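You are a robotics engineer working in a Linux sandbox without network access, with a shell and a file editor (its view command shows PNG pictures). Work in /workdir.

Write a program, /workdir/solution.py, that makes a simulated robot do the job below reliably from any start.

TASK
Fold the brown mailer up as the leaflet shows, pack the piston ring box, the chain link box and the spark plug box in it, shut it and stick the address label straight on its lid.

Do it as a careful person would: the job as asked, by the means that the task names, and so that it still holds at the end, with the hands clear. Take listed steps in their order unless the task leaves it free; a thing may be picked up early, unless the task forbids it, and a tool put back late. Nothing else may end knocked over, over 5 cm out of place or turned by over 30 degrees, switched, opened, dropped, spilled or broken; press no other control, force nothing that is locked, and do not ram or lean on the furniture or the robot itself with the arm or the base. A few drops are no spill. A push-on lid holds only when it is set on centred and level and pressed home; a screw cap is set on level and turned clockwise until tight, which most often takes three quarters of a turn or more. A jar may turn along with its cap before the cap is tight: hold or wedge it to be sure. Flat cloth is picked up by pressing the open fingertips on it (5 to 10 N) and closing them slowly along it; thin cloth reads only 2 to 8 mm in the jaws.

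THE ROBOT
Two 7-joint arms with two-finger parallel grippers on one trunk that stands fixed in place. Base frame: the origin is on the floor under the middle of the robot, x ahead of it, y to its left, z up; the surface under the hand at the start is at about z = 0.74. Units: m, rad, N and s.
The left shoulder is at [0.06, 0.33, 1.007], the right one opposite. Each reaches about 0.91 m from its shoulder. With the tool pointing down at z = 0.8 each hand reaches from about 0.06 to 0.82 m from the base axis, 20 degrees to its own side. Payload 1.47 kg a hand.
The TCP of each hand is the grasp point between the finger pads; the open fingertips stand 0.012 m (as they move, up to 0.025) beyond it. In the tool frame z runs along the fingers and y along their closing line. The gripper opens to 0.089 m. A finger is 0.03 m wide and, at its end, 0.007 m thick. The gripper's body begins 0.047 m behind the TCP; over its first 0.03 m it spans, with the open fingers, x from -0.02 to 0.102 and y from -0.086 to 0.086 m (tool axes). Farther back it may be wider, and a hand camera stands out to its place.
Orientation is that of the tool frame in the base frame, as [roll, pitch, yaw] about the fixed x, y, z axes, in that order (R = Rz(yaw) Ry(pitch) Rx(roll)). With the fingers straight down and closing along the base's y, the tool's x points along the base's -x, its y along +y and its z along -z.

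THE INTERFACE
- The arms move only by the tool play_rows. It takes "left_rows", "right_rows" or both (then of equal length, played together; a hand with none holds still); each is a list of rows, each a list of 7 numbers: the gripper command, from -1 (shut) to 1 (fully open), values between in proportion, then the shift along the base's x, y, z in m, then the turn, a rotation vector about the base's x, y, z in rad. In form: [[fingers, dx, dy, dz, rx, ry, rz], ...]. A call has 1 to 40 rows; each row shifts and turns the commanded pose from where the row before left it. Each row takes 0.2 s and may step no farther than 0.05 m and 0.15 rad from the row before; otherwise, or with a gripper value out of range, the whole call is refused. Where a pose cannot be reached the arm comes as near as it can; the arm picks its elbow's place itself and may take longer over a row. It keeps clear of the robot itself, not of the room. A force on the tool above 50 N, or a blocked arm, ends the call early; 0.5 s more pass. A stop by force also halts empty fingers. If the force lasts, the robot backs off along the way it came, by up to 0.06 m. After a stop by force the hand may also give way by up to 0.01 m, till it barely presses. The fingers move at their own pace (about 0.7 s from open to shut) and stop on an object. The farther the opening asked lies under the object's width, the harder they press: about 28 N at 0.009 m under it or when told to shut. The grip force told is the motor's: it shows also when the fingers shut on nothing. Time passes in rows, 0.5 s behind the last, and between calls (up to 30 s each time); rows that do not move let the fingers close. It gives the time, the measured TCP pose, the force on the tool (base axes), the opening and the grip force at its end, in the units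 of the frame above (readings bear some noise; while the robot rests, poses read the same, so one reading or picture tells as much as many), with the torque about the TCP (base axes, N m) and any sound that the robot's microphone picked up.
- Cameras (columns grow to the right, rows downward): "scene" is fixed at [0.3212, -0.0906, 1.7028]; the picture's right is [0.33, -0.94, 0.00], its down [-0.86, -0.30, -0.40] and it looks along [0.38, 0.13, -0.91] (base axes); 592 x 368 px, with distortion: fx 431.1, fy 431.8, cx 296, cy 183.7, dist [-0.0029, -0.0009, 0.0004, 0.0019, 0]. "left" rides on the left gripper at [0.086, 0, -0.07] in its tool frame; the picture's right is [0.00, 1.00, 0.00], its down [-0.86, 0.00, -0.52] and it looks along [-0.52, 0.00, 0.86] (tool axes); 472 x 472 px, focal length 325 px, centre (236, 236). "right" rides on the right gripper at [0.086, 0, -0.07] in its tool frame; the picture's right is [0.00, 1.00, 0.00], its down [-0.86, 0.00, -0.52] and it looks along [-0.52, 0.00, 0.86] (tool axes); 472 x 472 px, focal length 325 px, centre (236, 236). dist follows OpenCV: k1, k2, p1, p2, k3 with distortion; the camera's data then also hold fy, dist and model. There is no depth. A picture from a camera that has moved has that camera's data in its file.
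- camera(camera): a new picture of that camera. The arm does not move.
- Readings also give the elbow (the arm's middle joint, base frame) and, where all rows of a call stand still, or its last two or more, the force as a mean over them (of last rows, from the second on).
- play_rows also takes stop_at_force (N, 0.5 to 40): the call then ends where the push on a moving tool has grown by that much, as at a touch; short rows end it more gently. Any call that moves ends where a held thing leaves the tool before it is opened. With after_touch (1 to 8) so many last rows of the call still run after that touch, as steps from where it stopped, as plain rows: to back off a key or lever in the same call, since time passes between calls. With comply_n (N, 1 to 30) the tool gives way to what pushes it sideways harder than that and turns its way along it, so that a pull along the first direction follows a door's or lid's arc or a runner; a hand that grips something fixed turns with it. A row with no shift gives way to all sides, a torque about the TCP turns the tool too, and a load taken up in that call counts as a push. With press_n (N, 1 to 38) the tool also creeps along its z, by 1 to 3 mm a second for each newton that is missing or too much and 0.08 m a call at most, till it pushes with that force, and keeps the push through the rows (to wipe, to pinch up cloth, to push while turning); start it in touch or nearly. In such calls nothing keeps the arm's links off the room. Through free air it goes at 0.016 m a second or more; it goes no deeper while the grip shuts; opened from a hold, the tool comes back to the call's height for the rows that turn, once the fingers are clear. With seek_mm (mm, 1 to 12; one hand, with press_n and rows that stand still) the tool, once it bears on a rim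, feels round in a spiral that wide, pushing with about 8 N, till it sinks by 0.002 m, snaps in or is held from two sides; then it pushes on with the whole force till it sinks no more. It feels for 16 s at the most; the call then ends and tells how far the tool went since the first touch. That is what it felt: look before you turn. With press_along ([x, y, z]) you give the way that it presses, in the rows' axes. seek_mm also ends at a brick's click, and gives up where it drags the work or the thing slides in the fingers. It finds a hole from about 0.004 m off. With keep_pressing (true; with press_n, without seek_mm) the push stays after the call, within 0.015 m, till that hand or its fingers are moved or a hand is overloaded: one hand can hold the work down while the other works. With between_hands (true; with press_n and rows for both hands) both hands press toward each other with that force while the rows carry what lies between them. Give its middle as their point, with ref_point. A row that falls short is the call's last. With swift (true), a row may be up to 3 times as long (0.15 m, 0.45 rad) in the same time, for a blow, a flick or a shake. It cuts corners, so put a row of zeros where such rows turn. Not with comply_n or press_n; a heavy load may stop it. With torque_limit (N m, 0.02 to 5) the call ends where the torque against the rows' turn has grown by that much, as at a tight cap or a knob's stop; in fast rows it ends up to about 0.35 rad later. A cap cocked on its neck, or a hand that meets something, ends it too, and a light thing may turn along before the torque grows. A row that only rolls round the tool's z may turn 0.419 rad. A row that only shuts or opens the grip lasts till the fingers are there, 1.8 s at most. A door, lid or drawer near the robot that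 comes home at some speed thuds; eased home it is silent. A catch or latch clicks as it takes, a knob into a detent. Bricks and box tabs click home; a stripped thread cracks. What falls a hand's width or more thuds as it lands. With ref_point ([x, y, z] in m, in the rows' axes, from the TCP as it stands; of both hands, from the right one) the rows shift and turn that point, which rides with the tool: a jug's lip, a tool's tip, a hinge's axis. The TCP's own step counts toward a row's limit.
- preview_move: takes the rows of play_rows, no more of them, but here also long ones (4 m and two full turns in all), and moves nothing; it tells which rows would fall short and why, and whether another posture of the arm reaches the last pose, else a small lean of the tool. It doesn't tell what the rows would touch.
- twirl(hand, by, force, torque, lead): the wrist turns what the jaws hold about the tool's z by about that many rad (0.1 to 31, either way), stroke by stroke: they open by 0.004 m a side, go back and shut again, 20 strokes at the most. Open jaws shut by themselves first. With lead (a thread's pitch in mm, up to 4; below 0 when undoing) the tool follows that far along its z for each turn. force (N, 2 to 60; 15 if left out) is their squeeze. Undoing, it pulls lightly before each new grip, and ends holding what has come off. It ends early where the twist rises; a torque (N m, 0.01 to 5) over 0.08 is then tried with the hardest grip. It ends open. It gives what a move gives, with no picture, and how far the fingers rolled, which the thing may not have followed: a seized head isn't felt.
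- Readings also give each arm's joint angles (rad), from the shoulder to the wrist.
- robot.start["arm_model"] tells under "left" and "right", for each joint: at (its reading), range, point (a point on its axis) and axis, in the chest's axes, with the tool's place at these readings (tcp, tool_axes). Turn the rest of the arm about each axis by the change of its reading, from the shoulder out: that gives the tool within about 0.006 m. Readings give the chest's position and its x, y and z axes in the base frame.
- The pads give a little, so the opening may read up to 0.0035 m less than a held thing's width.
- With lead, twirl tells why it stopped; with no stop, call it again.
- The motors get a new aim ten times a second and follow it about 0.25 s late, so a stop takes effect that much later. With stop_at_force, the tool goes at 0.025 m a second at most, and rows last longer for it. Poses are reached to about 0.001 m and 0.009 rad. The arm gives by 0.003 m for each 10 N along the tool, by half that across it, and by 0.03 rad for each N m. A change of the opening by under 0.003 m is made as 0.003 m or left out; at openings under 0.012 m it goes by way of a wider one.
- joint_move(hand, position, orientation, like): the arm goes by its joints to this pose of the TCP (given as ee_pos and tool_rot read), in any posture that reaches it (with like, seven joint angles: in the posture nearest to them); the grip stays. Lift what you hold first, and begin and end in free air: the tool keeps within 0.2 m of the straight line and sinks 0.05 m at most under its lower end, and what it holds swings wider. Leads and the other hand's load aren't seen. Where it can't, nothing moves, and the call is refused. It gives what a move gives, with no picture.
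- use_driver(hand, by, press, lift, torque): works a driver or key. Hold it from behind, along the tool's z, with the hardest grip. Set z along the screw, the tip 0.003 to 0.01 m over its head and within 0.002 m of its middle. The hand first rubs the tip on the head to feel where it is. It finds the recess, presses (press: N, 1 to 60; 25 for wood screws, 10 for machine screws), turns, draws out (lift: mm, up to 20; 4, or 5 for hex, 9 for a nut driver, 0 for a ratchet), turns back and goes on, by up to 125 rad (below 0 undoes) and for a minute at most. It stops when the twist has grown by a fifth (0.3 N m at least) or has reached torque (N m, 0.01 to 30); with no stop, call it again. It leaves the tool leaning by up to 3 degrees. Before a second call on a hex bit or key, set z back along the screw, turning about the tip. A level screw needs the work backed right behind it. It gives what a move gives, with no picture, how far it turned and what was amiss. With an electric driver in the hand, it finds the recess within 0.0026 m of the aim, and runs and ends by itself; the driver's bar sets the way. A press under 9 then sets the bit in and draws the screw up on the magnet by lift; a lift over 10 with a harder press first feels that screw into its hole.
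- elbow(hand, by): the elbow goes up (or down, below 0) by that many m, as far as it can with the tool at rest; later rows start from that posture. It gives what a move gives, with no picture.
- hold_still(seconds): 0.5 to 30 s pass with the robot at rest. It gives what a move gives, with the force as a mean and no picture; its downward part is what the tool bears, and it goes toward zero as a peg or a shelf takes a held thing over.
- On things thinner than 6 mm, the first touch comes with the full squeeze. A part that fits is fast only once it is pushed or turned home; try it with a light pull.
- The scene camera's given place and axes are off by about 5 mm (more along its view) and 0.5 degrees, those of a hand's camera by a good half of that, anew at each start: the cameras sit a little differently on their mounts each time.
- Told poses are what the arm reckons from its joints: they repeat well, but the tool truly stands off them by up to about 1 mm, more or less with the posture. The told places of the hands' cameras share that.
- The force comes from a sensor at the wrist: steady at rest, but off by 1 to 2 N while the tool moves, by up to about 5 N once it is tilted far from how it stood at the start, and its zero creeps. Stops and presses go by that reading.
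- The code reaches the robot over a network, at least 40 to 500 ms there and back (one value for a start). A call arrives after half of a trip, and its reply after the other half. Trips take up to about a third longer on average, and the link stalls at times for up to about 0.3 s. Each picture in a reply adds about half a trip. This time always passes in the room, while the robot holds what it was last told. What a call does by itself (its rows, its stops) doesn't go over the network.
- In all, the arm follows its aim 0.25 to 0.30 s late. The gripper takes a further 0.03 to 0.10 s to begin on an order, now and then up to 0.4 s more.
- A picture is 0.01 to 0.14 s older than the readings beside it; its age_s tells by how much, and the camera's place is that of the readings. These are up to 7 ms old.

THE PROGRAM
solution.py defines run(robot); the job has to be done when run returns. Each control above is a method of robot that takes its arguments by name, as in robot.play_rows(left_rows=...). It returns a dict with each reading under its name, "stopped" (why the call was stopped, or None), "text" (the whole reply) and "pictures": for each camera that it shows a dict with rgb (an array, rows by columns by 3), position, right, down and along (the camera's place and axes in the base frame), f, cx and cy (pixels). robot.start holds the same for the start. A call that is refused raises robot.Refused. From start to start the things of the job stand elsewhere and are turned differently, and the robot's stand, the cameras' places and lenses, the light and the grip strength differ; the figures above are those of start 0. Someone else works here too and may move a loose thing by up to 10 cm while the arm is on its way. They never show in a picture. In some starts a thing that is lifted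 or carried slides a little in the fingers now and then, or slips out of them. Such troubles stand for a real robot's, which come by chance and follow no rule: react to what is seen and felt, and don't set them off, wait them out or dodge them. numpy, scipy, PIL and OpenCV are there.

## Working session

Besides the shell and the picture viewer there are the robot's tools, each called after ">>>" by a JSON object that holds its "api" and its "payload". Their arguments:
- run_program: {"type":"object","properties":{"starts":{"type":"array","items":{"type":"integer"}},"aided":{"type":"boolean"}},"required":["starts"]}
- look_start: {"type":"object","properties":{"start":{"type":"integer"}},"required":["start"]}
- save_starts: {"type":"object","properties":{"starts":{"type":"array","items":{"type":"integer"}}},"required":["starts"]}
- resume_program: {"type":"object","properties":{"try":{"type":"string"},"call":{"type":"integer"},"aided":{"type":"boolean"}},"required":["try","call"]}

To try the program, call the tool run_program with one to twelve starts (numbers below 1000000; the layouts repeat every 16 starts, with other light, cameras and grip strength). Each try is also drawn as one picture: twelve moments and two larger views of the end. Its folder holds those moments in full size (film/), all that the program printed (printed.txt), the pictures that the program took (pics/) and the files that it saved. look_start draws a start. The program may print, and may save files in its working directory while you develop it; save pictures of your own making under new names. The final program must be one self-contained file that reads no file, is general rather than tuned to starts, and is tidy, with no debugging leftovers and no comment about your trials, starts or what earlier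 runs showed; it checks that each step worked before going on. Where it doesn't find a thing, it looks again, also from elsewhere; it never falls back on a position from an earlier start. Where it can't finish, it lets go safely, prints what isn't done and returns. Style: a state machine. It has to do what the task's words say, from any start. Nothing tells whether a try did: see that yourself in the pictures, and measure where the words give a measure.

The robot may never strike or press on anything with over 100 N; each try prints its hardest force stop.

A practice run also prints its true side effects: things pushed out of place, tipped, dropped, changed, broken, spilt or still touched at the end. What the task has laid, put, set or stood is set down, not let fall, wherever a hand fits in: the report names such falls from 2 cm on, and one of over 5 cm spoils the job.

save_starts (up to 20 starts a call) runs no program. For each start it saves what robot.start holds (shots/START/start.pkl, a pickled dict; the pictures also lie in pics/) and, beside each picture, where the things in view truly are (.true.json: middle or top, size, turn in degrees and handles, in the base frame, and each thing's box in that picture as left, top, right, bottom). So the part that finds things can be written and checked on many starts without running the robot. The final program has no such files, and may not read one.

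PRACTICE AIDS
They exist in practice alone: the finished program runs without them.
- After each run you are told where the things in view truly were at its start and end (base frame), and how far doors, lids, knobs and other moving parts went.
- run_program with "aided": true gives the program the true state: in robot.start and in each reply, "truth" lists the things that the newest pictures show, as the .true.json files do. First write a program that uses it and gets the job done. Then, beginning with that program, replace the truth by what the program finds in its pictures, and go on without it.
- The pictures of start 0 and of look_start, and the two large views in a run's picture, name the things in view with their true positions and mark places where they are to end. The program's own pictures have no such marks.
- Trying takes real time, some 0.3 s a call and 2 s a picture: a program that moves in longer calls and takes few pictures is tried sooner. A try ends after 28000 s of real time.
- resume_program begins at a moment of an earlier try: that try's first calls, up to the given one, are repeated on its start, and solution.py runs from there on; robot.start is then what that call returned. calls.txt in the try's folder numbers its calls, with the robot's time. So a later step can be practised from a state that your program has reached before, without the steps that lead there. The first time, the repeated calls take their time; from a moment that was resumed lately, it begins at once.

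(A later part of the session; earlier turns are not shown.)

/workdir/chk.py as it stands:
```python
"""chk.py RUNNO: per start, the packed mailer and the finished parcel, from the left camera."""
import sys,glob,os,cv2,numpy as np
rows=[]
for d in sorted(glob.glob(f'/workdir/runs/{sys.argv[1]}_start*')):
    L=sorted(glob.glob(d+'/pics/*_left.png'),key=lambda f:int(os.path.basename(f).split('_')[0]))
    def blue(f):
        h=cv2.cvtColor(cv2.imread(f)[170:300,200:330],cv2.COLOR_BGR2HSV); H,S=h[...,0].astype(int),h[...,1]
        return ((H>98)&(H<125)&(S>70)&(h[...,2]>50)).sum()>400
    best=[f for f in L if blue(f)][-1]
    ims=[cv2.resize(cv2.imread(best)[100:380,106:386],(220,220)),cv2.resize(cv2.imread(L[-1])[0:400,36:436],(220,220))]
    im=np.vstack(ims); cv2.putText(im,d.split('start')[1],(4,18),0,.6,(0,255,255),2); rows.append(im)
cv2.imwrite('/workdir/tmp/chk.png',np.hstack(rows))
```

```bash
cd /workdir && sed -n 28,68p runs/126_start7/trace.txt | cut -c1-200
```

```text
35 t96 straighte:653/swing_to:643 L[-175 10 250|-0 0 -0|g0.0] R[175 10 250|-0 -0 0|g0.0] M 1 -0 -0 0  joint_move J 0.5 0.4 -0.1 1.4 0.0 1.4 1.7
  LOOK () err -1.1 0.3 0.3 cpu0.5
38 t100 square_up:1123 L[-169 541 130|-1 0 -0|g0.0] R[69 591 129|-0 -0 -1|g0.0] M -49 566 11 0   
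39 t101 square_up:1124/press:694 L[-169 542 23|-0 0 0|g0.0] R[69 591 23|-0 0 0|g0.0] M -49 566 11 0   
40 t103 square_up:1124/press:695 L[-170 542 7|-0 -0 -0|g0.0] R[69 590 8|0 -0 -0|g0.0] M -49 566 11 0   
41 t105 square_up:1124/press:697 L[-170 540 3|-0 -1 8|g0.0] R[70 589 3|1 -2 7|g0.0] M -49 566 11 0   
42 t106 square_up:1124/press:703 L[-170 540 2|-2 -2 12|g0.0] R[70 589 3|0 -1 10|g0.0] M -49 566 11 0   
43 t107 square_up:1124/press:703 L[-170 541 3|0 0 10|g0.0] R[70 589 3|1 -2 12|g0.0] M -49 566 11 0   
44 t108 square_up:1124/press:703 L[-170 541 2|-1 -1 14|g0.0] R[70 589 3|1 -2 14|g0.0] M -49 566 11 0   
  UNDIST True
47 t116 square_up:1127 L[-124 452 3|-4 4 14|g0.0] R[121 453 3|-0 5 14|g0.0] M -5 469 2 0   
48 t118 square_up:1130/ease_off:711 L[-125 451 3|-0 0 -0|g0.0] R[120 454 3|-0 -0 0|g0.0] M -5 468 2 0   
49 t119 square_up:1130/ease_off:712 L[-125 451 34|-1 0 -0|g0.0] R[121 454 33|0 0 0|g0.0] M -5 468 2 0   
50 t122 review:1017/home:966 L[-175 10 250|-0 0 0|g0.0] R[175 10 250|-0 0 -0|g0.0] M 0 6 1 0   
  LOOK () err -0.9 0.9 -0.1 cpu0.6
53 t126 square_up:1123 L[-196 463 130|-0 0 0|g0.0] R[41 556 130|-0 -0 -0|g0.0] M -5 468 2 0   
54 t128 square_up:1124/press:694 L[-196 463 23|-0 0 0|g0.0] R[41 556 23|-0 -0 0|g0.0] M -5 468 2 0   
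55 t129 square_up:1124/press:695 L[-196 462 7|-1 0 -0|g0.0] R[41 556 8|-0 -0 1|g0.0] M -5 468 2 0   
56 t131 square_up:1124/press:697 L[-197 461 2|-1 -1 8|g0.0] R[42 555 3|1 -1 8|g0.0] M -5 468 2 0   
57 t132 square_up:1124/press:703 L[-197 461 2|-2 -0 13|g0.0] R[42 555 3|1 -3 12|g0.0] M -5 468 2 0   
  UNDIST True
60 t134 square_up:1127 L[-197 459 3|-0 0 0|g0.0] R[43 551 3|-0 -1 1|g0.0] M -4 465 2 0 stopped in row 4 (left hand): the force on the tool passed i  
61 t136 square_up:1127 L[-191 452 3|-3 4 11|g0.0] R[51 537 3|-1 2 10|g0.0] M 0 456 1 0   
62 t138 square_up:1130/ease_off:711 L[-190 452 3|-0 0 -0|g0.0] R[51 537 3|-0 -0 0|g0.0] M 1 455 1 0   
63 t139 square_up:1130/ease_off:712 L[-191 451 33|-0 0 -0|g0.0] R[51 538 35|-0 -0 -0|g0.0] M 1 455 1 0   
64 t141 review:1017/home:966 L[-174 10 250|-0 0 -0|g0.0] R[175 11 250|-0 0 0|g0.0] M 2 3 1 0   
  LOOK () err -1.1 1.2 -0.3 cpu0.6
STATE front_wall 66 1
67 t145 front_wal:1248/hold_down:1034 L[20 36 130|-0 0 0|g0.0] R[175 5 250|-0 0 0|g0.0] M 1 -1 0 0   
  LOOK (1,) err -1.3 1.3 -0.3 cpu0.4
69 t148 hold_down:1038/press:694 L[21 37 30|-0 0 0|g0.0] R[175 4 250|-0 0 0|g0.0] M 1 -1 0 0   
70 t149 hold_down:1038/press:695 L[21 36 14|-0 0 -0|g0.0] R[175 4 250|-0 -0 0|g0.0] M 1 -1 0 0   
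71 t152 hold_down:1038/press:697 L[19 34 9|2 1 16|g0.0] R[175 4 250|0 0 0|g0.0] M 1 -1 0 0   
72 t153 hold_down:1038/press:703 L[19 33 8|-4 -1 27|g0.0] R[175 4 250|-0 -0 0|g0.0] M 1 -1 0 0   
73 t154 hold_down:1038/press:703 L[19 33 9|2 5 26|g0.0] R[175 4 250|-0 0 0|g0.0] M 1 -1 0 0   
74 t156 hold_down:1038/press:703 L[19 33 9|-1 2 31|g0.0] R[175 4 250|-0 0 -0|g0.0] M 1 -1 0 0   
75 t157 hold_down:1038/press:703 L[19 33 8|1 5 29|g0.0] R[175 4 250|-0 0 -0|g0.0] M 1 -1 0 0   
76 t158 hold_down:1038/press:703 L[19 33 8|-1 4 33|g0.0] R[175 4 250|0 -0 0|g0.0] M 1 -1 0 0   
  LOOK (1,) err -1.5 1.1 -0.3 cpu0.4
78 t168 front_wal:1251 L[19 33 8|-1 4 33|g0.0] R[75 -129 117|0 -0 -0|g0.0] M 2 -1 0 0   
79 t169 front_wal:1251 L[19 33 8|-1 4 33|g0.0] R[40 -139 90|-0 -0 -0|g0.0] M 2 -1 0 0   
```

```bash
cd /workdir && cat src/[a-y]_*.py > solution.py && python3 -m py_compile solution.py && awk 'length>120' solution.py | wc -l && (python3 -m pyflakes solution.py 2>/dev/null | head) && cp solution.py final_v5.py && grep -n "open(\|truth\|pickle" solution.py | head
```

```text
0
```

>>> {"api": "run_program", "payload": {"starts": [200,201,202,203,204,205]}}

```text
start 200: the program ran to its end; ended at 1413 s after 660 calls; force stops 1, the hardest at 50 N; side effects: none; picture: runs/127_start200/film.png
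truly, at the start (base frame, m): brown mailer middle [0.614, 0.048, 0.741], turned -125.0 degrees; piston ring box middle [0.547, 0.376, 0.748], turned 129.0 degrees; brown mailer inside top [0.617, 0.045, 0.743], turned -125.0 degrees; chain link box middle [0.691, 0.371, 0.748], turned 46.0 degrees; spark plug box middle [0.498, 0.229, 0.75], turned -19.0 degrees; address label middle [0.713, -0.229, 0.815], turned -103.0 degrees; new cylinder barrel middle [0.49, 0.528, 0.778], turned -90.0 degrees; brown mailer left front ear middle [0.609, 0.187, 0.741], turned to -0.0 degrees (shut 90.0, open 0.0); brown mailer front wall middle [0.544, 0.097, 0.741], turned to 0.0 degrees (shut 90.0, open 0.0); brown mailer right front ear middle [0.481, 0.005, 0.741], turned to -0.0 degrees (shut 90.0, open 0.0); brown mailer right inner wall middle [0.504, -0.109, 0.741], turned to 0.0 degrees (shut 90.0, open 0.0); brown mailer right wall top middle [0.524, -0.081, 0.741], turned to 0.0 degrees (shut 90.0, open 0.0); brown mailer right outer wall middle [0.544, -0.053, 0.741], turned to -0.0 degrees (shut 90.0, open 0.0); new cylinder head middle [0.617, 0.528, 0.766], turned -90.0 degrees; brown mailer left outer wall middle [0.684, 0.148, 0.741], turned to -0.0 degrees (shut 90.0, open 0.0); brown mailer left wall top middle [0.704, 0.177, 0.741], turned to 0.0 degrees (shut 90.0, open 0.0)
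truly, at the end (base frame, m): brown mailer middle [0.525, -0.007, 0.741], turned -90.0 degrees; address label middle [0.521, -0.027, 0.804], turned -91.0 degrees; brown mailer right wall top middle [0.525, -0.095, 0.805], turned to 81.2 degrees (shut 90.0, open 0.0); brown mailer left wall top middle [0.525, 0.08, 0.805], turned to 76.2 degrees (shut 90.0, open 0.0); brown mailer right lid wing middle [0.526, -0.084, 0.779], turned to 96.4 degrees (shut 90.0, open 0.0); brown mailer left lid wing middle [0.527, 0.071, 0.779], turned to 94.1 degrees (shut 90.0, open 0.0); brown mailer right outer wall middle [0.525, -0.098, 0.773], turned to 89.6 degrees (shut 90.0, open 0.0); brown mailer left outer wall middle [0.525, 0.084, 0.773], turned to 89.7 degrees (shut 90.0, open 0.0); brown mailer left inner wall middle [0.525, 0.077, 0.775], turned to 102.9 degrees (shut 90.0, open 0.0); brown mailer right inner wall middle [0.525, -0.091, 0.775], turned to 98.1 degrees (shut 90.0, open 0.0); brown mailer lid middle [0.526, -0.007, 0.802], turned to 91.5 degrees (shut 90.0, open 0.0); brown mailer back wall middle [0.579, -0.007, 0.773], turned to 91.0 degrees (shut 90.0, open 0.0); brown mailer front wall middle [0.471, -0.007, 0.773], turned to 89.4 degrees (shut 90.0, open 0.0); brown mailer tuck flap middle [0.474, -0.007, 0.772], turned to 88.1 degrees (shut 90.0, open 0.0); label feeder middle [0.757, -0.239, 0.777], turned -104.0 degrees; new cylinder barrel middle [0.49, 0.528, 0.778], turned -90.0 degrees
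truly, parts that move: brown mailer left front ear turns from 90 (shut) to 0 (open) degrees: -0 at the start, -37.9 to 152.8 on the way, 89.5 at the end; brown mailer front wall turns from 90 (shut) to 0 (open) degrees: 0 at the start, -2.7 to 149.4 on the way, 89.4 at the end; brown mailer right front ear turns from 90 (shut) to 0 (open) degrees: -0 at the start, -37.9 to 152.9 on the way, 89.5 at the end; brown mailer right inner wall turns from 90 (shut) to 0 (open) degrees: 0 at the start, 0 to 154.7 on the way, 98.1 at the end; brown mailer right wall top turns from 90 (shut) to 0 (open) degrees: 0 at the start, -1 to 84.9 on the way, 81.2 at the end; brown mailer right outer wall turns from 90 (shut) to 0 (open) degrees: -0 at the start, -0.1 to 90.5 on the way, 89.6 at the end; brown mailer left outer wall turns from 90 (shut) to 0 (open) degrees: -0 at the start, -0 to 90.5 on the way, 89.7 at the end; brown mailer left wall top turns from 90 (shut) to 0 (open) degrees: 0 at the start, -0.3 to 81.2 on the way, 76.2 at the end

start 201: the program ran to its end; ended at 1557 s after 761 calls; force stops 0; side effects: none; picture: runs/127_start201/film.png
truly, at the start (base frame, m): brown mailer middle [0.48, 0.109, 0.741], turned -78.0 degrees; piston ring box middle [0.492, 0.396, 0.748], turned 124.0 degrees; brown mailer inside top [0.484, 0.11, 0.743], turned -78.0 degrees; chain link box middle [0.598, 0.329, 0.748], turned -26.0 degrees; spark plug box middle [0.368, 0.269, 0.75], turned 104.0 degrees; address label middle [0.66, -0.214, 0.815], turned -121.0 degrees; brown mailer left inner wall middle [0.44, 0.297, 0.741], turned to 0.0 degrees (shut 90.0, open 0.0); brown mailer left wall top middle [0.447, 0.263, 0.741], turned to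 0.0 degrees (shut 90.0, open 0.0); brown mailer left outer wall middle [0.455, 0.229, 0.741], turned to -0.0 degrees (shut 90.0, open 0.0); brown mailer left front ear middle [0.375, 0.201, 0.741], turned to -0.0 degrees (shut 90.0, open 0.0); brown mailer left back ear middle [0.539, 0.235, 0.741], turned to 0.0 degrees (shut 90.0, open 0.0); new cylinder barrel middle [0.44, 0.528, 0.778], turned -90.0 degrees; brown mailer right front ear middle [0.42, -0.017, 0.741], turned to -0.0 degrees (shut 90.0, open 0.0); brown mailer right outer wall middle [0.505, -0.011, 0.741], turned to -0.0 degrees (shut 90.0, open 0.0); brown mailer front wall middle [0.396, 0.092, 0.741], turned to 0.0 degrees (shut 90.0, open 0.0); brown mailer right wall top middle [0.512, -0.045, 0.741], turned to 0.0 degrees (shut 90.0, open 0.0)
truly, at the end (base frame, m): brown mailer middle [0.525, -0.009, 0.741], turned -90.0 degrees; address label middle [0.521, -0.029, 0.804], turned -91.0 degrees; brown mailer right wall top middle [0.525, -0.097, 0.805], turned to 80.6 degrees (shut 90.0, open 0.0); brown mailer left wall top middle [0.525, 0.078, 0.805], turned to 79.4 degrees (shut 90.0, open 0.0); brown mailer right lid wing middle [0.526, -0.086, 0.779], turned to 95.9 degrees (shut 90.0, open 0.0); brown mailer right outer wall middle [0.525, -0.1, 0.773], turned to 89.6 degrees (shut 90.0, open 0.0); brown mailer left lid wing middle [0.526, 0.068, 0.779], turned to 95.1 degrees (shut 90.0, open 0.0); brown mailer left outer wall middle [0.525, 0.082, 0.773], turned to 89.7 degrees (shut 90.0, open 0.0); brown mailer right inner wall middle [0.525, -0.093, 0.775], turned to 98.7 degrees (shut 90.0, open 0.0); brown mailer left inner wall middle [0.525, 0.075, 0.775], turned to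 99.9 degrees (shut 90.0, open 0.0); brown mailer lid middle [0.525, -0.009, 0.802], turned to 91.5 degrees (shut 90.0, open 0.0); label feeder middle [0.699, -0.237, 0.777], turned -122.0 degrees; brown mailer back wall middle [0.578, -0.009, 0.773], turned to 91.0 degrees (shut 90.0, open 0.0); brown mailer front wall middle [0.471, -0.01, 0.773], turned to 89.4 degrees (shut 90.0, open 0.0); brown mailer tuck flap middle [0.474, -0.01, 0.772], turned to 88.1 degrees (shut 90.0, open 0.0); mailer leaflet middle [0.906, 0.083, 0.873], turned -86.0 degrees
truly, parts that move: brown mailer left inner wall turns from 90 (shut) to 0 (open) degrees: 0 at the start, 0 to 154.5 on the way, 99.9 at the end; brown mailer left wall top turns from 90 (shut) to 0 (open) degrees: 0 at the start, -0.3 to 83.9 on the way, 79.4 at the end; brown mailer left outer wall turns from 90 (shut) to 0 (open) degrees: -0 at the start, -0 to 90.5 on the way, 89.7 at the end; brown mailer left front ear turns from 90 (shut) to 0 (open) degrees: -0 at the start, -28.7 to 152.5 on the way, 89.5 at the end; brown mailer left back ear turns from 90 (shut) to 0 (open) degrees: 0 at the start, -56.1 to 153.5 on the way, 89.5 at the end; brown mailer right front ear turns from 90 (shut) to 0 (open) degrees: -0 at the start, -28.7 to 153.3 on the way, 89.5 at the end; brown mailer right outer wall turns from 90 (shut) to 0 (open) degrees: -0 at the start, -0.1 to 90.5 on the way, 89.6 at the end; brown mailer front wall turns from 90 (shut) to 0 (open) degrees: 0 at the start, -0.1 to 147.3 on the way, 89.4 at the end
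lock_side: the tabs have not clicked into the slots
lock_side: the tabs have not clicked into the slots

start 202: the program ran to its end; ended at 1591 s after 677 calls; force stops 0; side effects: none; picture: runs/127_start202/film.png
truly, at the start (base frame, m): brown mailer middle [0.562, -0.09, 0.741], turned -113.0 degrees; piston ring box middle [0.608, 0.224, 0.748], turned -38.0 degrees; brown mailer inside top [0.566, -0.092, 0.743], turned -113.0 degrees; chain link box middle [0.701, 0.303, 0.748], turned -83.0 degrees; spark plug box middle [0.772, 0.105, 0.75], turned -34.0 degrees; address label middle [0.534, -0.377, 0.815], turned -95.0 degrees; brown mailer right front ear middle [0.441, -0.16, 0.741], turned to -0.0 degrees (shut 90.0, open 0.0); brown mailer right wall top middle [0.5, -0.235, 0.741], turned to 0.0 degrees (shut 90.0, open 0.0); brown mailer right outer wall middle [0.514, -0.203, 0.741], turned to -0.0 degrees (shut 90.0, open 0.0); brown mailer right inner wall middle [0.487, -0.266, 0.741], turned to 0.0 degrees (shut 90.0, open 0.0); brown mailer front wall middle [0.484, -0.057, 0.741], turned to 0.0 degrees (shut 90.0, open 0.0); brown mailer right back ear middle [0.596, -0.225, 0.741], turned to 0.0 degrees (shut 90.0, open 0.0); brown mailer left front ear middle [0.528, 0.045, 0.741], turned to -0.0 degrees (shut 90.0, open 0.0); label feeder middle [0.582, -0.381, 0.777], turned -95.0 degrees; brown mailer back wall middle [0.641, -0.124, 0.741], turned to -0.0 degrees (shut 90.0, open 0.0); new cylinder barrel middle [0.49, 0.428, 0.778], turned -90.0 degrees
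truly, at the end (base frame, m): brown mailer middle [0.525, -0.008, 0.741], turned -90.0 degrees; address label middle [0.522, -0.029, 0.804], turned -91.0 degrees; brown mailer right wall top middle [0.524, -0.096, 0.805], turned to 80.4 degrees (shut 90.0, open 0.0); brown mailer left wall top middle [0.525, 0.079, 0.805], turned to 79.5 degrees (shut 90.0, open 0.0); brown mailer right lid wing middle [0.526, -0.086, 0.779], turned to 94.5 degrees (shut 90.0, open 0.0); brown mailer left lid wing middle [0.526, 0.069, 0.779], turned to 94.7 degrees (shut 90.0, open 0.0); brown mailer right outer wall middle [0.524, -0.099, 0.773], turned to 89.6 degrees (shut 90.0, open 0.0); brown mailer left outer wall middle [0.525, 0.082, 0.773], turned to 89.7 degrees (shut 90.0, open 0.0); brown mailer right inner wall middle [0.524, -0.092, 0.775], turned to 98.8 degrees (shut 90.0, open 0.0); brown mailer left inner wall middle [0.525, 0.075, 0.775], turned to 99.8 degrees (shut 90.0, open 0.0); brown mailer lid middle [0.525, -0.008, 0.802], turned to 91.5 degrees (shut 90.0, open 0.0); brown mailer back wall middle [0.578, -0.009, 0.773], turned to 91.0 degrees (shut 90.0, open 0.0); brown mailer front wall middle [0.47, -0.008, 0.773], turned to 89.4 degrees (shut 90.0, open 0.0); brown mailer tuck flap middle [0.473, -0.008, 0.772], turned to 88.1 degrees (shut 90.0, open 0.0); label feeder middle [0.582, -0.381, 0.777], turned -94.0 degrees; new cylinder barrel middle [0.49, 0.428, 0.778], turned -90.0 degrees
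truly, parts that move: brown mailer right front ear turns from 90 (shut) to 0 (open) degrees: -0 at the start, -30.3 to 153.6 on the way, 89.5 at the end; brown mailer right wall top turns from 90 (shut) to 0 (open) degrees: 0 at the start, -1.1 to 84.5 on the way, 80.4 at the end; brown mailer right outer wall turns from 90 (shut) to 0 (open) degrees: -0 at the start, -0 to 90.5 on the way, 89.6 at the end; brown mailer right inner wall turns from 90 (shut) to 0 (open) degrees: 0 at the start, 0 to 154.6 on the way, 98.8 at the end; brown mailer front wall turns from 90 (shut) to 0 (open) degrees: 0 at the start, -2.9 to 147.6 on the way, 89.4 at the end; brown mailer right back ear turns from 90 (shut) to 0 (open) degrees: 0 at the start, -55.3 to 150.2 on the way, 89.5 at the end; brown mailer left front ear turns from 90 (shut) to 0 (open) degrees: -0 at the start, -30.3 to 152.2 on the way, 89.5 at the end; brown mailer back wall turns from 90 (shut) to 0 (open) degrees: -0 at the start, -0 to 154.2 on the way, 91 at the end

start 203: the program ran to its end; ended at 1469 s after 673 calls; force stops 0; side effects: none; picture: runs/127_start203/film.png
truly, at the start (base frame, m): brown mailer middle [0.572, -0.013, 0.741], turned -108.0 degrees; piston ring box middle [0.441, 0.128, 0.748], turned 5.0 degrees; brown mailer inside top [0.576, -0.014, 0.743], turned -108.0 degrees; chain link box middle [0.497, 0.272, 0.748], turned 74.0 degrees; spark plug box middle [0.736, 0.283, 0.75], turned 40.0 degrees; address label middle [0.642, -0.333, 0.815], turned -122.0 degrees; brown mailer right front ear middle [0.457, -0.091, 0.741], turned to -0.0 degrees (shut 90.0, open 0.0); brown mailer right outer wall middle [0.533, -0.129, 0.741], turned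 to -0.0 degrees (shut 90.0, open 0.0); brown mailer right wall top middle [0.522, -0.162, 0.741], turned to 0.0 degrees (shut 90.0, open 0.0); brown mailer right inner wall middle [0.511, -0.194, 0.741], turned to 0.0 degrees (shut 90.0, open 0.0); brown mailer front wall middle [0.491, 0.014, 0.741], turned to 0.0 degrees (shut 90.0, open 0.0); brown mailer right back ear middle [0.616, -0.145, 0.741], turned to 0.0 degrees (shut 90.0, open 0.0); brown mailer left front ear middle [0.527, 0.12, 0.741], turned to -0.0 degrees (shut 90.0, open 0.0); brown mailer back wall middle [0.653, -0.04, 0.741], turned to -0.0 degrees (shut 90.0, open 0.0); brown mailer left outer wall middle [0.611, 0.104, 0.741], turned to -0.0 degrees (shut 90.0, open 0.0); brown mailer right lid wing middle [0.7, -0.164, 0.741], turned to 0.0 degrees (shut 90.0, open 0.0)
truly, at the end (base frame, m): brown mailer middle [0.526, -0.009, 0.741], turned -90.0 degrees; address label middle [0.522, -0.028, 0.804], turned -90.0 degrees; brown mailer right wall top middle [0.526, -0.096, 0.805], turned to 77.8 degrees (shut 90.0, open 0.0); brown mailer left wall top middle [0.526, 0.079, 0.805], turned to 79.1 degrees (shut 90.0, open 0.0); brown mailer right lid wing middle [0.527, -0.085, 0.779], turned to 97.0 degrees (shut 90.0, open 0.0); brown mailer left lid wing middle [0.527, 0.07, 0.779], turned to 92.9 degrees (shut 90.0, open 0.0); brown mailer right outer wall middle [0.526, -0.1, 0.773], turned to 89.7 degrees (shut 90.0, open 0.0); brown mailer left outer wall middle [0.526, 0.082, 0.773], turned to 89.7 degrees (shut 90.0, open 0.0); brown mailer right inner wall middle [0.526, -0.093, 0.775], turned to 101.5 degrees (shut 90.0, open 0.0); brown mailer left inner wall middle [0.526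, 0.075, 0.775], turned to 100.1 degrees (shut 90.0, open 0.0); brown mailer lid middle [0.526, -0.009, 0.802], turned to 91.5 degrees (shut 90.0, open 0.0); brown mailer back wall middle [0.579, -0.009, 0.773], turned to 91.0 degrees (shut 90.0, open 0.0); brown mailer front wall middle [0.471, -0.009, 0.773], turned to 89.3 degrees (shut 90.0, open 0.0); brown mailer tuck flap middle [0.474, -0.009, 0.772], turned to 88.1 degrees (shut 90.0, open 0.0); label feeder middle [0.681, -0.358, 0.777], turned -123.0 degrees; new cylinder barrel middle [0.49, 0.428, 0.778], turned -90.0 degrees
truly, parts that move: brown mailer right front ear turns from 90 (shut) to 0 (open) degrees: -0 at the start, -34 to 150.9 on the way, 89.5 at the end; brown mailer right outer wall turns from 90 (shut) to 0 (open) degrees: -0 at the start, -0 to 90.5 on the way, 89.7 at the end; brown mailer right wall top turns from 90 (shut) to 0 (open) degrees: 0 at the start, -0.2 to 81.3 on the way, 77.8 at the end; brown mailer right inner wall turns from 90 (shut) to 0 (open) degrees: 0 at the start, 0 to 154.6 on the way, 101.5 at the end; brown mailer front wall turns from 90 (shut) to 0 (open) degrees: 0 at the start, -2.6 to 148.4 on the way, 89.3 at the end; brown mailer right back ear turns from 90 (shut) to 0 (open) degrees: 0 at the start, -62.8 to 153.1 on the way, 89.5 at the end; brown mailer left front ear turns from 90 (shut) to 0 (open) degrees: -0 at the start, -34 to 152.6 on the way, 89.5 at the end; brown mailer back wall turns from 90 (shut) to 0 (open) degrees: -0 at the start, -0 to 156.5 on the way, 91 at the end

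start 204: the program ran to its end; ended at 1580 s after 702 calls; force stops 0; side effects: none; picture: runs/127_start204/film.png
truly, at the start (base frame, m): brown mailer middle [0.585, 0.001, 0.741], turned -29.0 degrees; piston ring box middle [0.643, 0.332, 0.748], turned -124.0 degrees; brown mailer inside top [0.587, 0.005, 0.743], turned -29.0 degrees; chain link box middle [0.774, 0.306, 0.748], turned 135.0 degrees; spark plug box middle [0.475, 0.273, 0.75], turned -101.0 degrees; address label middle [0.699, -0.335, 0.815], turned -56.0 degrees; brown mailer left front ear middle [0.447, -0.019, 0.741], turned to -0.0 degrees (shut 90.0, open 0.0); brown mailer front wall middle [0.544, -0.073, 0.741], turned to 0.0 degrees (shut 90.0, open 0.0); brown mailer left lid wing middle [0.577, 0.199, 0.741], turned to 0.0 degrees (shut 90.0, open 0.0); brown mailer left outer wall middle [0.478, 0.06, 0.741], turned to -0.0 degrees (shut 90.0, open 0.0); new cylinder barrel middle [0.49, 0.478, 0.778], turned -90.0 degrees; brown mailer left wall top middle [0.447, 0.077, 0.741], turned to -0.0 degrees (shut 90.0, open 0.0); brown mailer left back ear middle [0.528, 0.129, 0.741], turned to 0.0 degrees (shut 90.0, open 0.0); brown mailer left inner wall middle [0.417, 0.094, 0.741], turned to 0.0 degrees (shut 90.0, open 0.0); brown mailer right front ear middle [0.642, -0.126, 0.741], turned to -0.0 degrees (shut 90.0, open 0.0); new cylinder head middle [0.617, 0.478, 0.766], turned -90.0 degrees
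truly, at the end (base frame, m): brown mailer middle [0.526, -0.006, 0.741], turned -90.0 degrees; address label middle [0.523, -0.026, 0.804], turned -91.0 degrees; brown mailer right wall top middle [0.526, -0.094, 0.805], turned to 80.8 degrees (shut 90.0, open 0.0); brown mailer left wall top middle [0.526, 0.082, 0.805], turned to 80.4 degrees (shut 90.0, open 0.0); brown mailer right lid wing middle [0.528, -0.084, 0.779], turned to 94.8 degrees (shut 90.0, open 0.0); brown mailer left lid wing middle [0.527, 0.071, 0.779], turned to 95.1 degrees (shut 90.0, open 0.0); brown mailer right outer wall middle [0.526, -0.097, 0.773], turned to 89.6 degrees (shut 90.0, open 0.0); brown mailer left outer wall middle [0.526, 0.085, 0.773], turned to 89.6 degrees (shut 90.0, open 0.0); brown mailer right inner wall middle [0.526, -0.09, 0.775], turned to 98.4 degrees (shut 90.0, open 0.0); brown mailer left inner wall middle [0.526, 0.078, 0.775], turned to 98.8 degrees (shut 90.0, open 0.0); brown mailer lid middle [0.527, -0.006, 0.802], turned to 91.5 degrees (shut 90.0, open 0.0); brown mailer back wall middle [0.58, -0.006, 0.773], turned to 91.0 degrees (shut 90.0, open 0.0); brown mailer front wall middle [0.472, -0.006, 0.773], turned to 89.4 degrees (shut 90.0, open 0.0); brown mailer tuck flap middle [0.475, -0.006, 0.772], turned to 88.1 degrees (shut 90.0, open 0.0); label feeder middle [0.736, -0.309, 0.777], turned -58.0 degrees; new cylinder barrel middle [0.49, 0.478, 0.778], turned -90.0 degrees
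truly, parts that move: brown mailer left front ear turns from 90 (shut) to 0 (open) degrees: -0 at the start, -28.9 to 150.6 on the way, 89.5 at the end; brown mailer front wall turns from 90 (shut) to 0 (open) degrees: 0 at the start, -2.8 to 147.3 on the way, 89.4 at the end; brown mailer left lid wing turns from 90 (shut) to 0 (open) degrees: 0 at the start, -1.5 to 161.5 on the way, 95.1 at the end; brown mailer left outer wall turns from 90 (shut) to 0 (open) degrees: -0 at the start, -0.1 to 90.5 on the way, 89.6 at the end; brown mailer left wall top turns from 90 (shut) to 0 (open) degrees: -0 at the start, -0.2 to 84.8 on the way, 80.4 at the end; brown mailer left back ear turns from 90 (shut) to 0 (open) degrees: 0 at the start, -53 to 156.9 on the way, 89.5 at the end; brown mailer left inner wall turns from 90 (shut) to 0 (open) degrees: 0 at the start, 0 to 154.5 on the way, 98.8 at the end; brown mailer right front ear turns from 90 (shut) to 0 (open) degrees: -0 at the start, -28.9 to 152.7 on the way, 89.5 at the end

start 205: the program ran to its end; ended at 1519 s after 639 calls; force stops 0; side effects: none; picture: runs/127_start205/film.png
truly, at the start (base frame, m): brown mailer middle [0.459, -0.053, 0.741], turned -94.0 degrees; piston ring box middle [0.447, 0.264, 0.748], turned -10.0 degrees; brown mailer inside top [0.463, -0.054, 0.743], turned -94.0 degrees; chain link box middle [0.726, 0.177, 0.748], turned 61.0 degrees; spark plug box middle [0.581, 0.235, 0.75], turned -64.0 degrees; address label middle [0.638, -0.281, 0.815], turned -114.0 degrees; brown mailer right outer wall middle [0.45, -0.175, 0.741], turned to -0.0 degrees (shut 90.0, open 0.0); brown mailer right wall top middle [0.447, -0.21, 0.741], turned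 to 0.0 degrees (shut 90.0, open 0.0); brown mailer right front ear middle [0.367, -0.158, 0.741], turned to -0.0 degrees (shut 90.0, open 0.0); brown mailer right back ear middle [0.534, -0.17, 0.741], turned to 0.0 degrees (shut 90.0, open 0.0); brown mailer right inner wall middle [0.445, -0.244, 0.741], turned to 0.0 degrees (shut 90.0, open 0.0); brown mailer front wall middle [0.374, -0.047, 0.741], turned to 0.0 degrees (shut 90.0, open 0.0); brown mailer left inner wall middle [0.473, 0.138, 0.741], turned to 0.0 degrees (shut 90.0, open 0.0); brown mailer back wall middle [0.544, -0.06, 0.741], turned to -0.0 degrees (shut 90.0, open 0.0); brown mailer left wall top middle [0.47, 0.104, 0.741], turned to 0.0 degrees (shut 90.0, open 0.0); brown mailer left outer wall middle [0.468, 0.069, 0.741], turned to -0.0 degrees (shut 90.0, open 0.0)
truly, at the end (base frame, m): brown mailer middle [0.525, -0.019, 0.741], turned -90.0 degrees; address label middle [0.523, -0.038, 0.804], turned -90.0 degrees; brown mailer left wall top middle [0.525, 0.069, 0.805], turned to 78.8 degrees (shut 90.0, open 0.0); brown mailer right wall top middle [0.526, -0.107, 0.805], turned to 80.1 degrees (shut 90.0, open 0.0); brown mailer left lid wing middle [0.526, 0.059, 0.779], turned to 93.8 degrees (shut 90.0, open 0.0); brown mailer right lid wing middle [0.527, -0.096, 0.779], turned to 96.3 degrees (shut 90.0, open 0.0); brown mailer right outer wall middle [0.526, -0.11, 0.773], turned to 89.6 degrees (shut 90.0, open 0.0); brown mailer left outer wall middle [0.525, 0.072, 0.773], turned to 89.7 degrees (shut 90.0, open 0.0); brown mailer left inner wall middle [0.525, 0.065, 0.775], turned to 100.4 degrees (shut 90.0, open 0.0); brown mailer right inner wall middle [0.526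, -0.103, 0.775], turned to 99.2 degrees (shut 90.0, open 0.0); brown mailer lid middle [0.526, -0.019, 0.802], turned to 91.5 degrees (shut 90.0, open 0.0); label feeder middle [0.68, -0.301, 0.777], turned -114.0 degrees; brown mailer back wall middle [0.579, -0.019, 0.773], turned to 91.0 degrees (shut 90.0, open 0.0); brown mailer front wall middle [0.471, -0.019, 0.773], turned to 89.4 degrees (shut 90.0, open 0.0); brown mailer tuck flap middle [0.474, -0.019, 0.772], turned to 88.1 degrees (shut 90.0, open 0.0); new cylinder barrel middle [0.44, 0.428, 0.778], turned -90.0 degrees
truly, parts that move: brown mailer right outer wall turns from 90 (shut) to 0 (open) degrees: -0 at the start, -0 to 90.5 on the way, 89.6 at the end; brown mailer right wall top turns from 90 (shut) to 0 (open) degrees: 0 at the start, -0.3 to 85.5 on the way, 80.1 at the end; brown mailer right front ear turns from 90 (shut) to 0 (open) degrees: -0 at the start, -27.9 to 152.1 on the way, 89.5 at the end; brown mailer right back ear turns from 90 (shut) to 0 (open) degrees: 0 at the start, -59.5 to 149.6 on the way, 89.5 at the end; brown mailer right inner wall turns from 90 (shut) to 0 (open) degrees: 0 at the start, 0 to 154.6 on the way, 99.2 at the end; brown mailer front wall turns from 90 (shut) to 0 (open) degrees: 0 at the start, -0.1 to 146.9 on the way, 89.4 at the end; brown mailer left inner wall turns from 90 (shut) to 0 (open) degrees: 0 at the start, -0.1 to 154.6 on the way, 100.4 at the end; brown mailer back wall turns from 90 (shut) to 0 (open) degrees: -0 at the start, -0 to 155.4 on the way, 91 at the end
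pack: a box has slipped out of the jaws
```

```bash
cd /workdir && python3 chk.py 127
```

```text
(no output)
```

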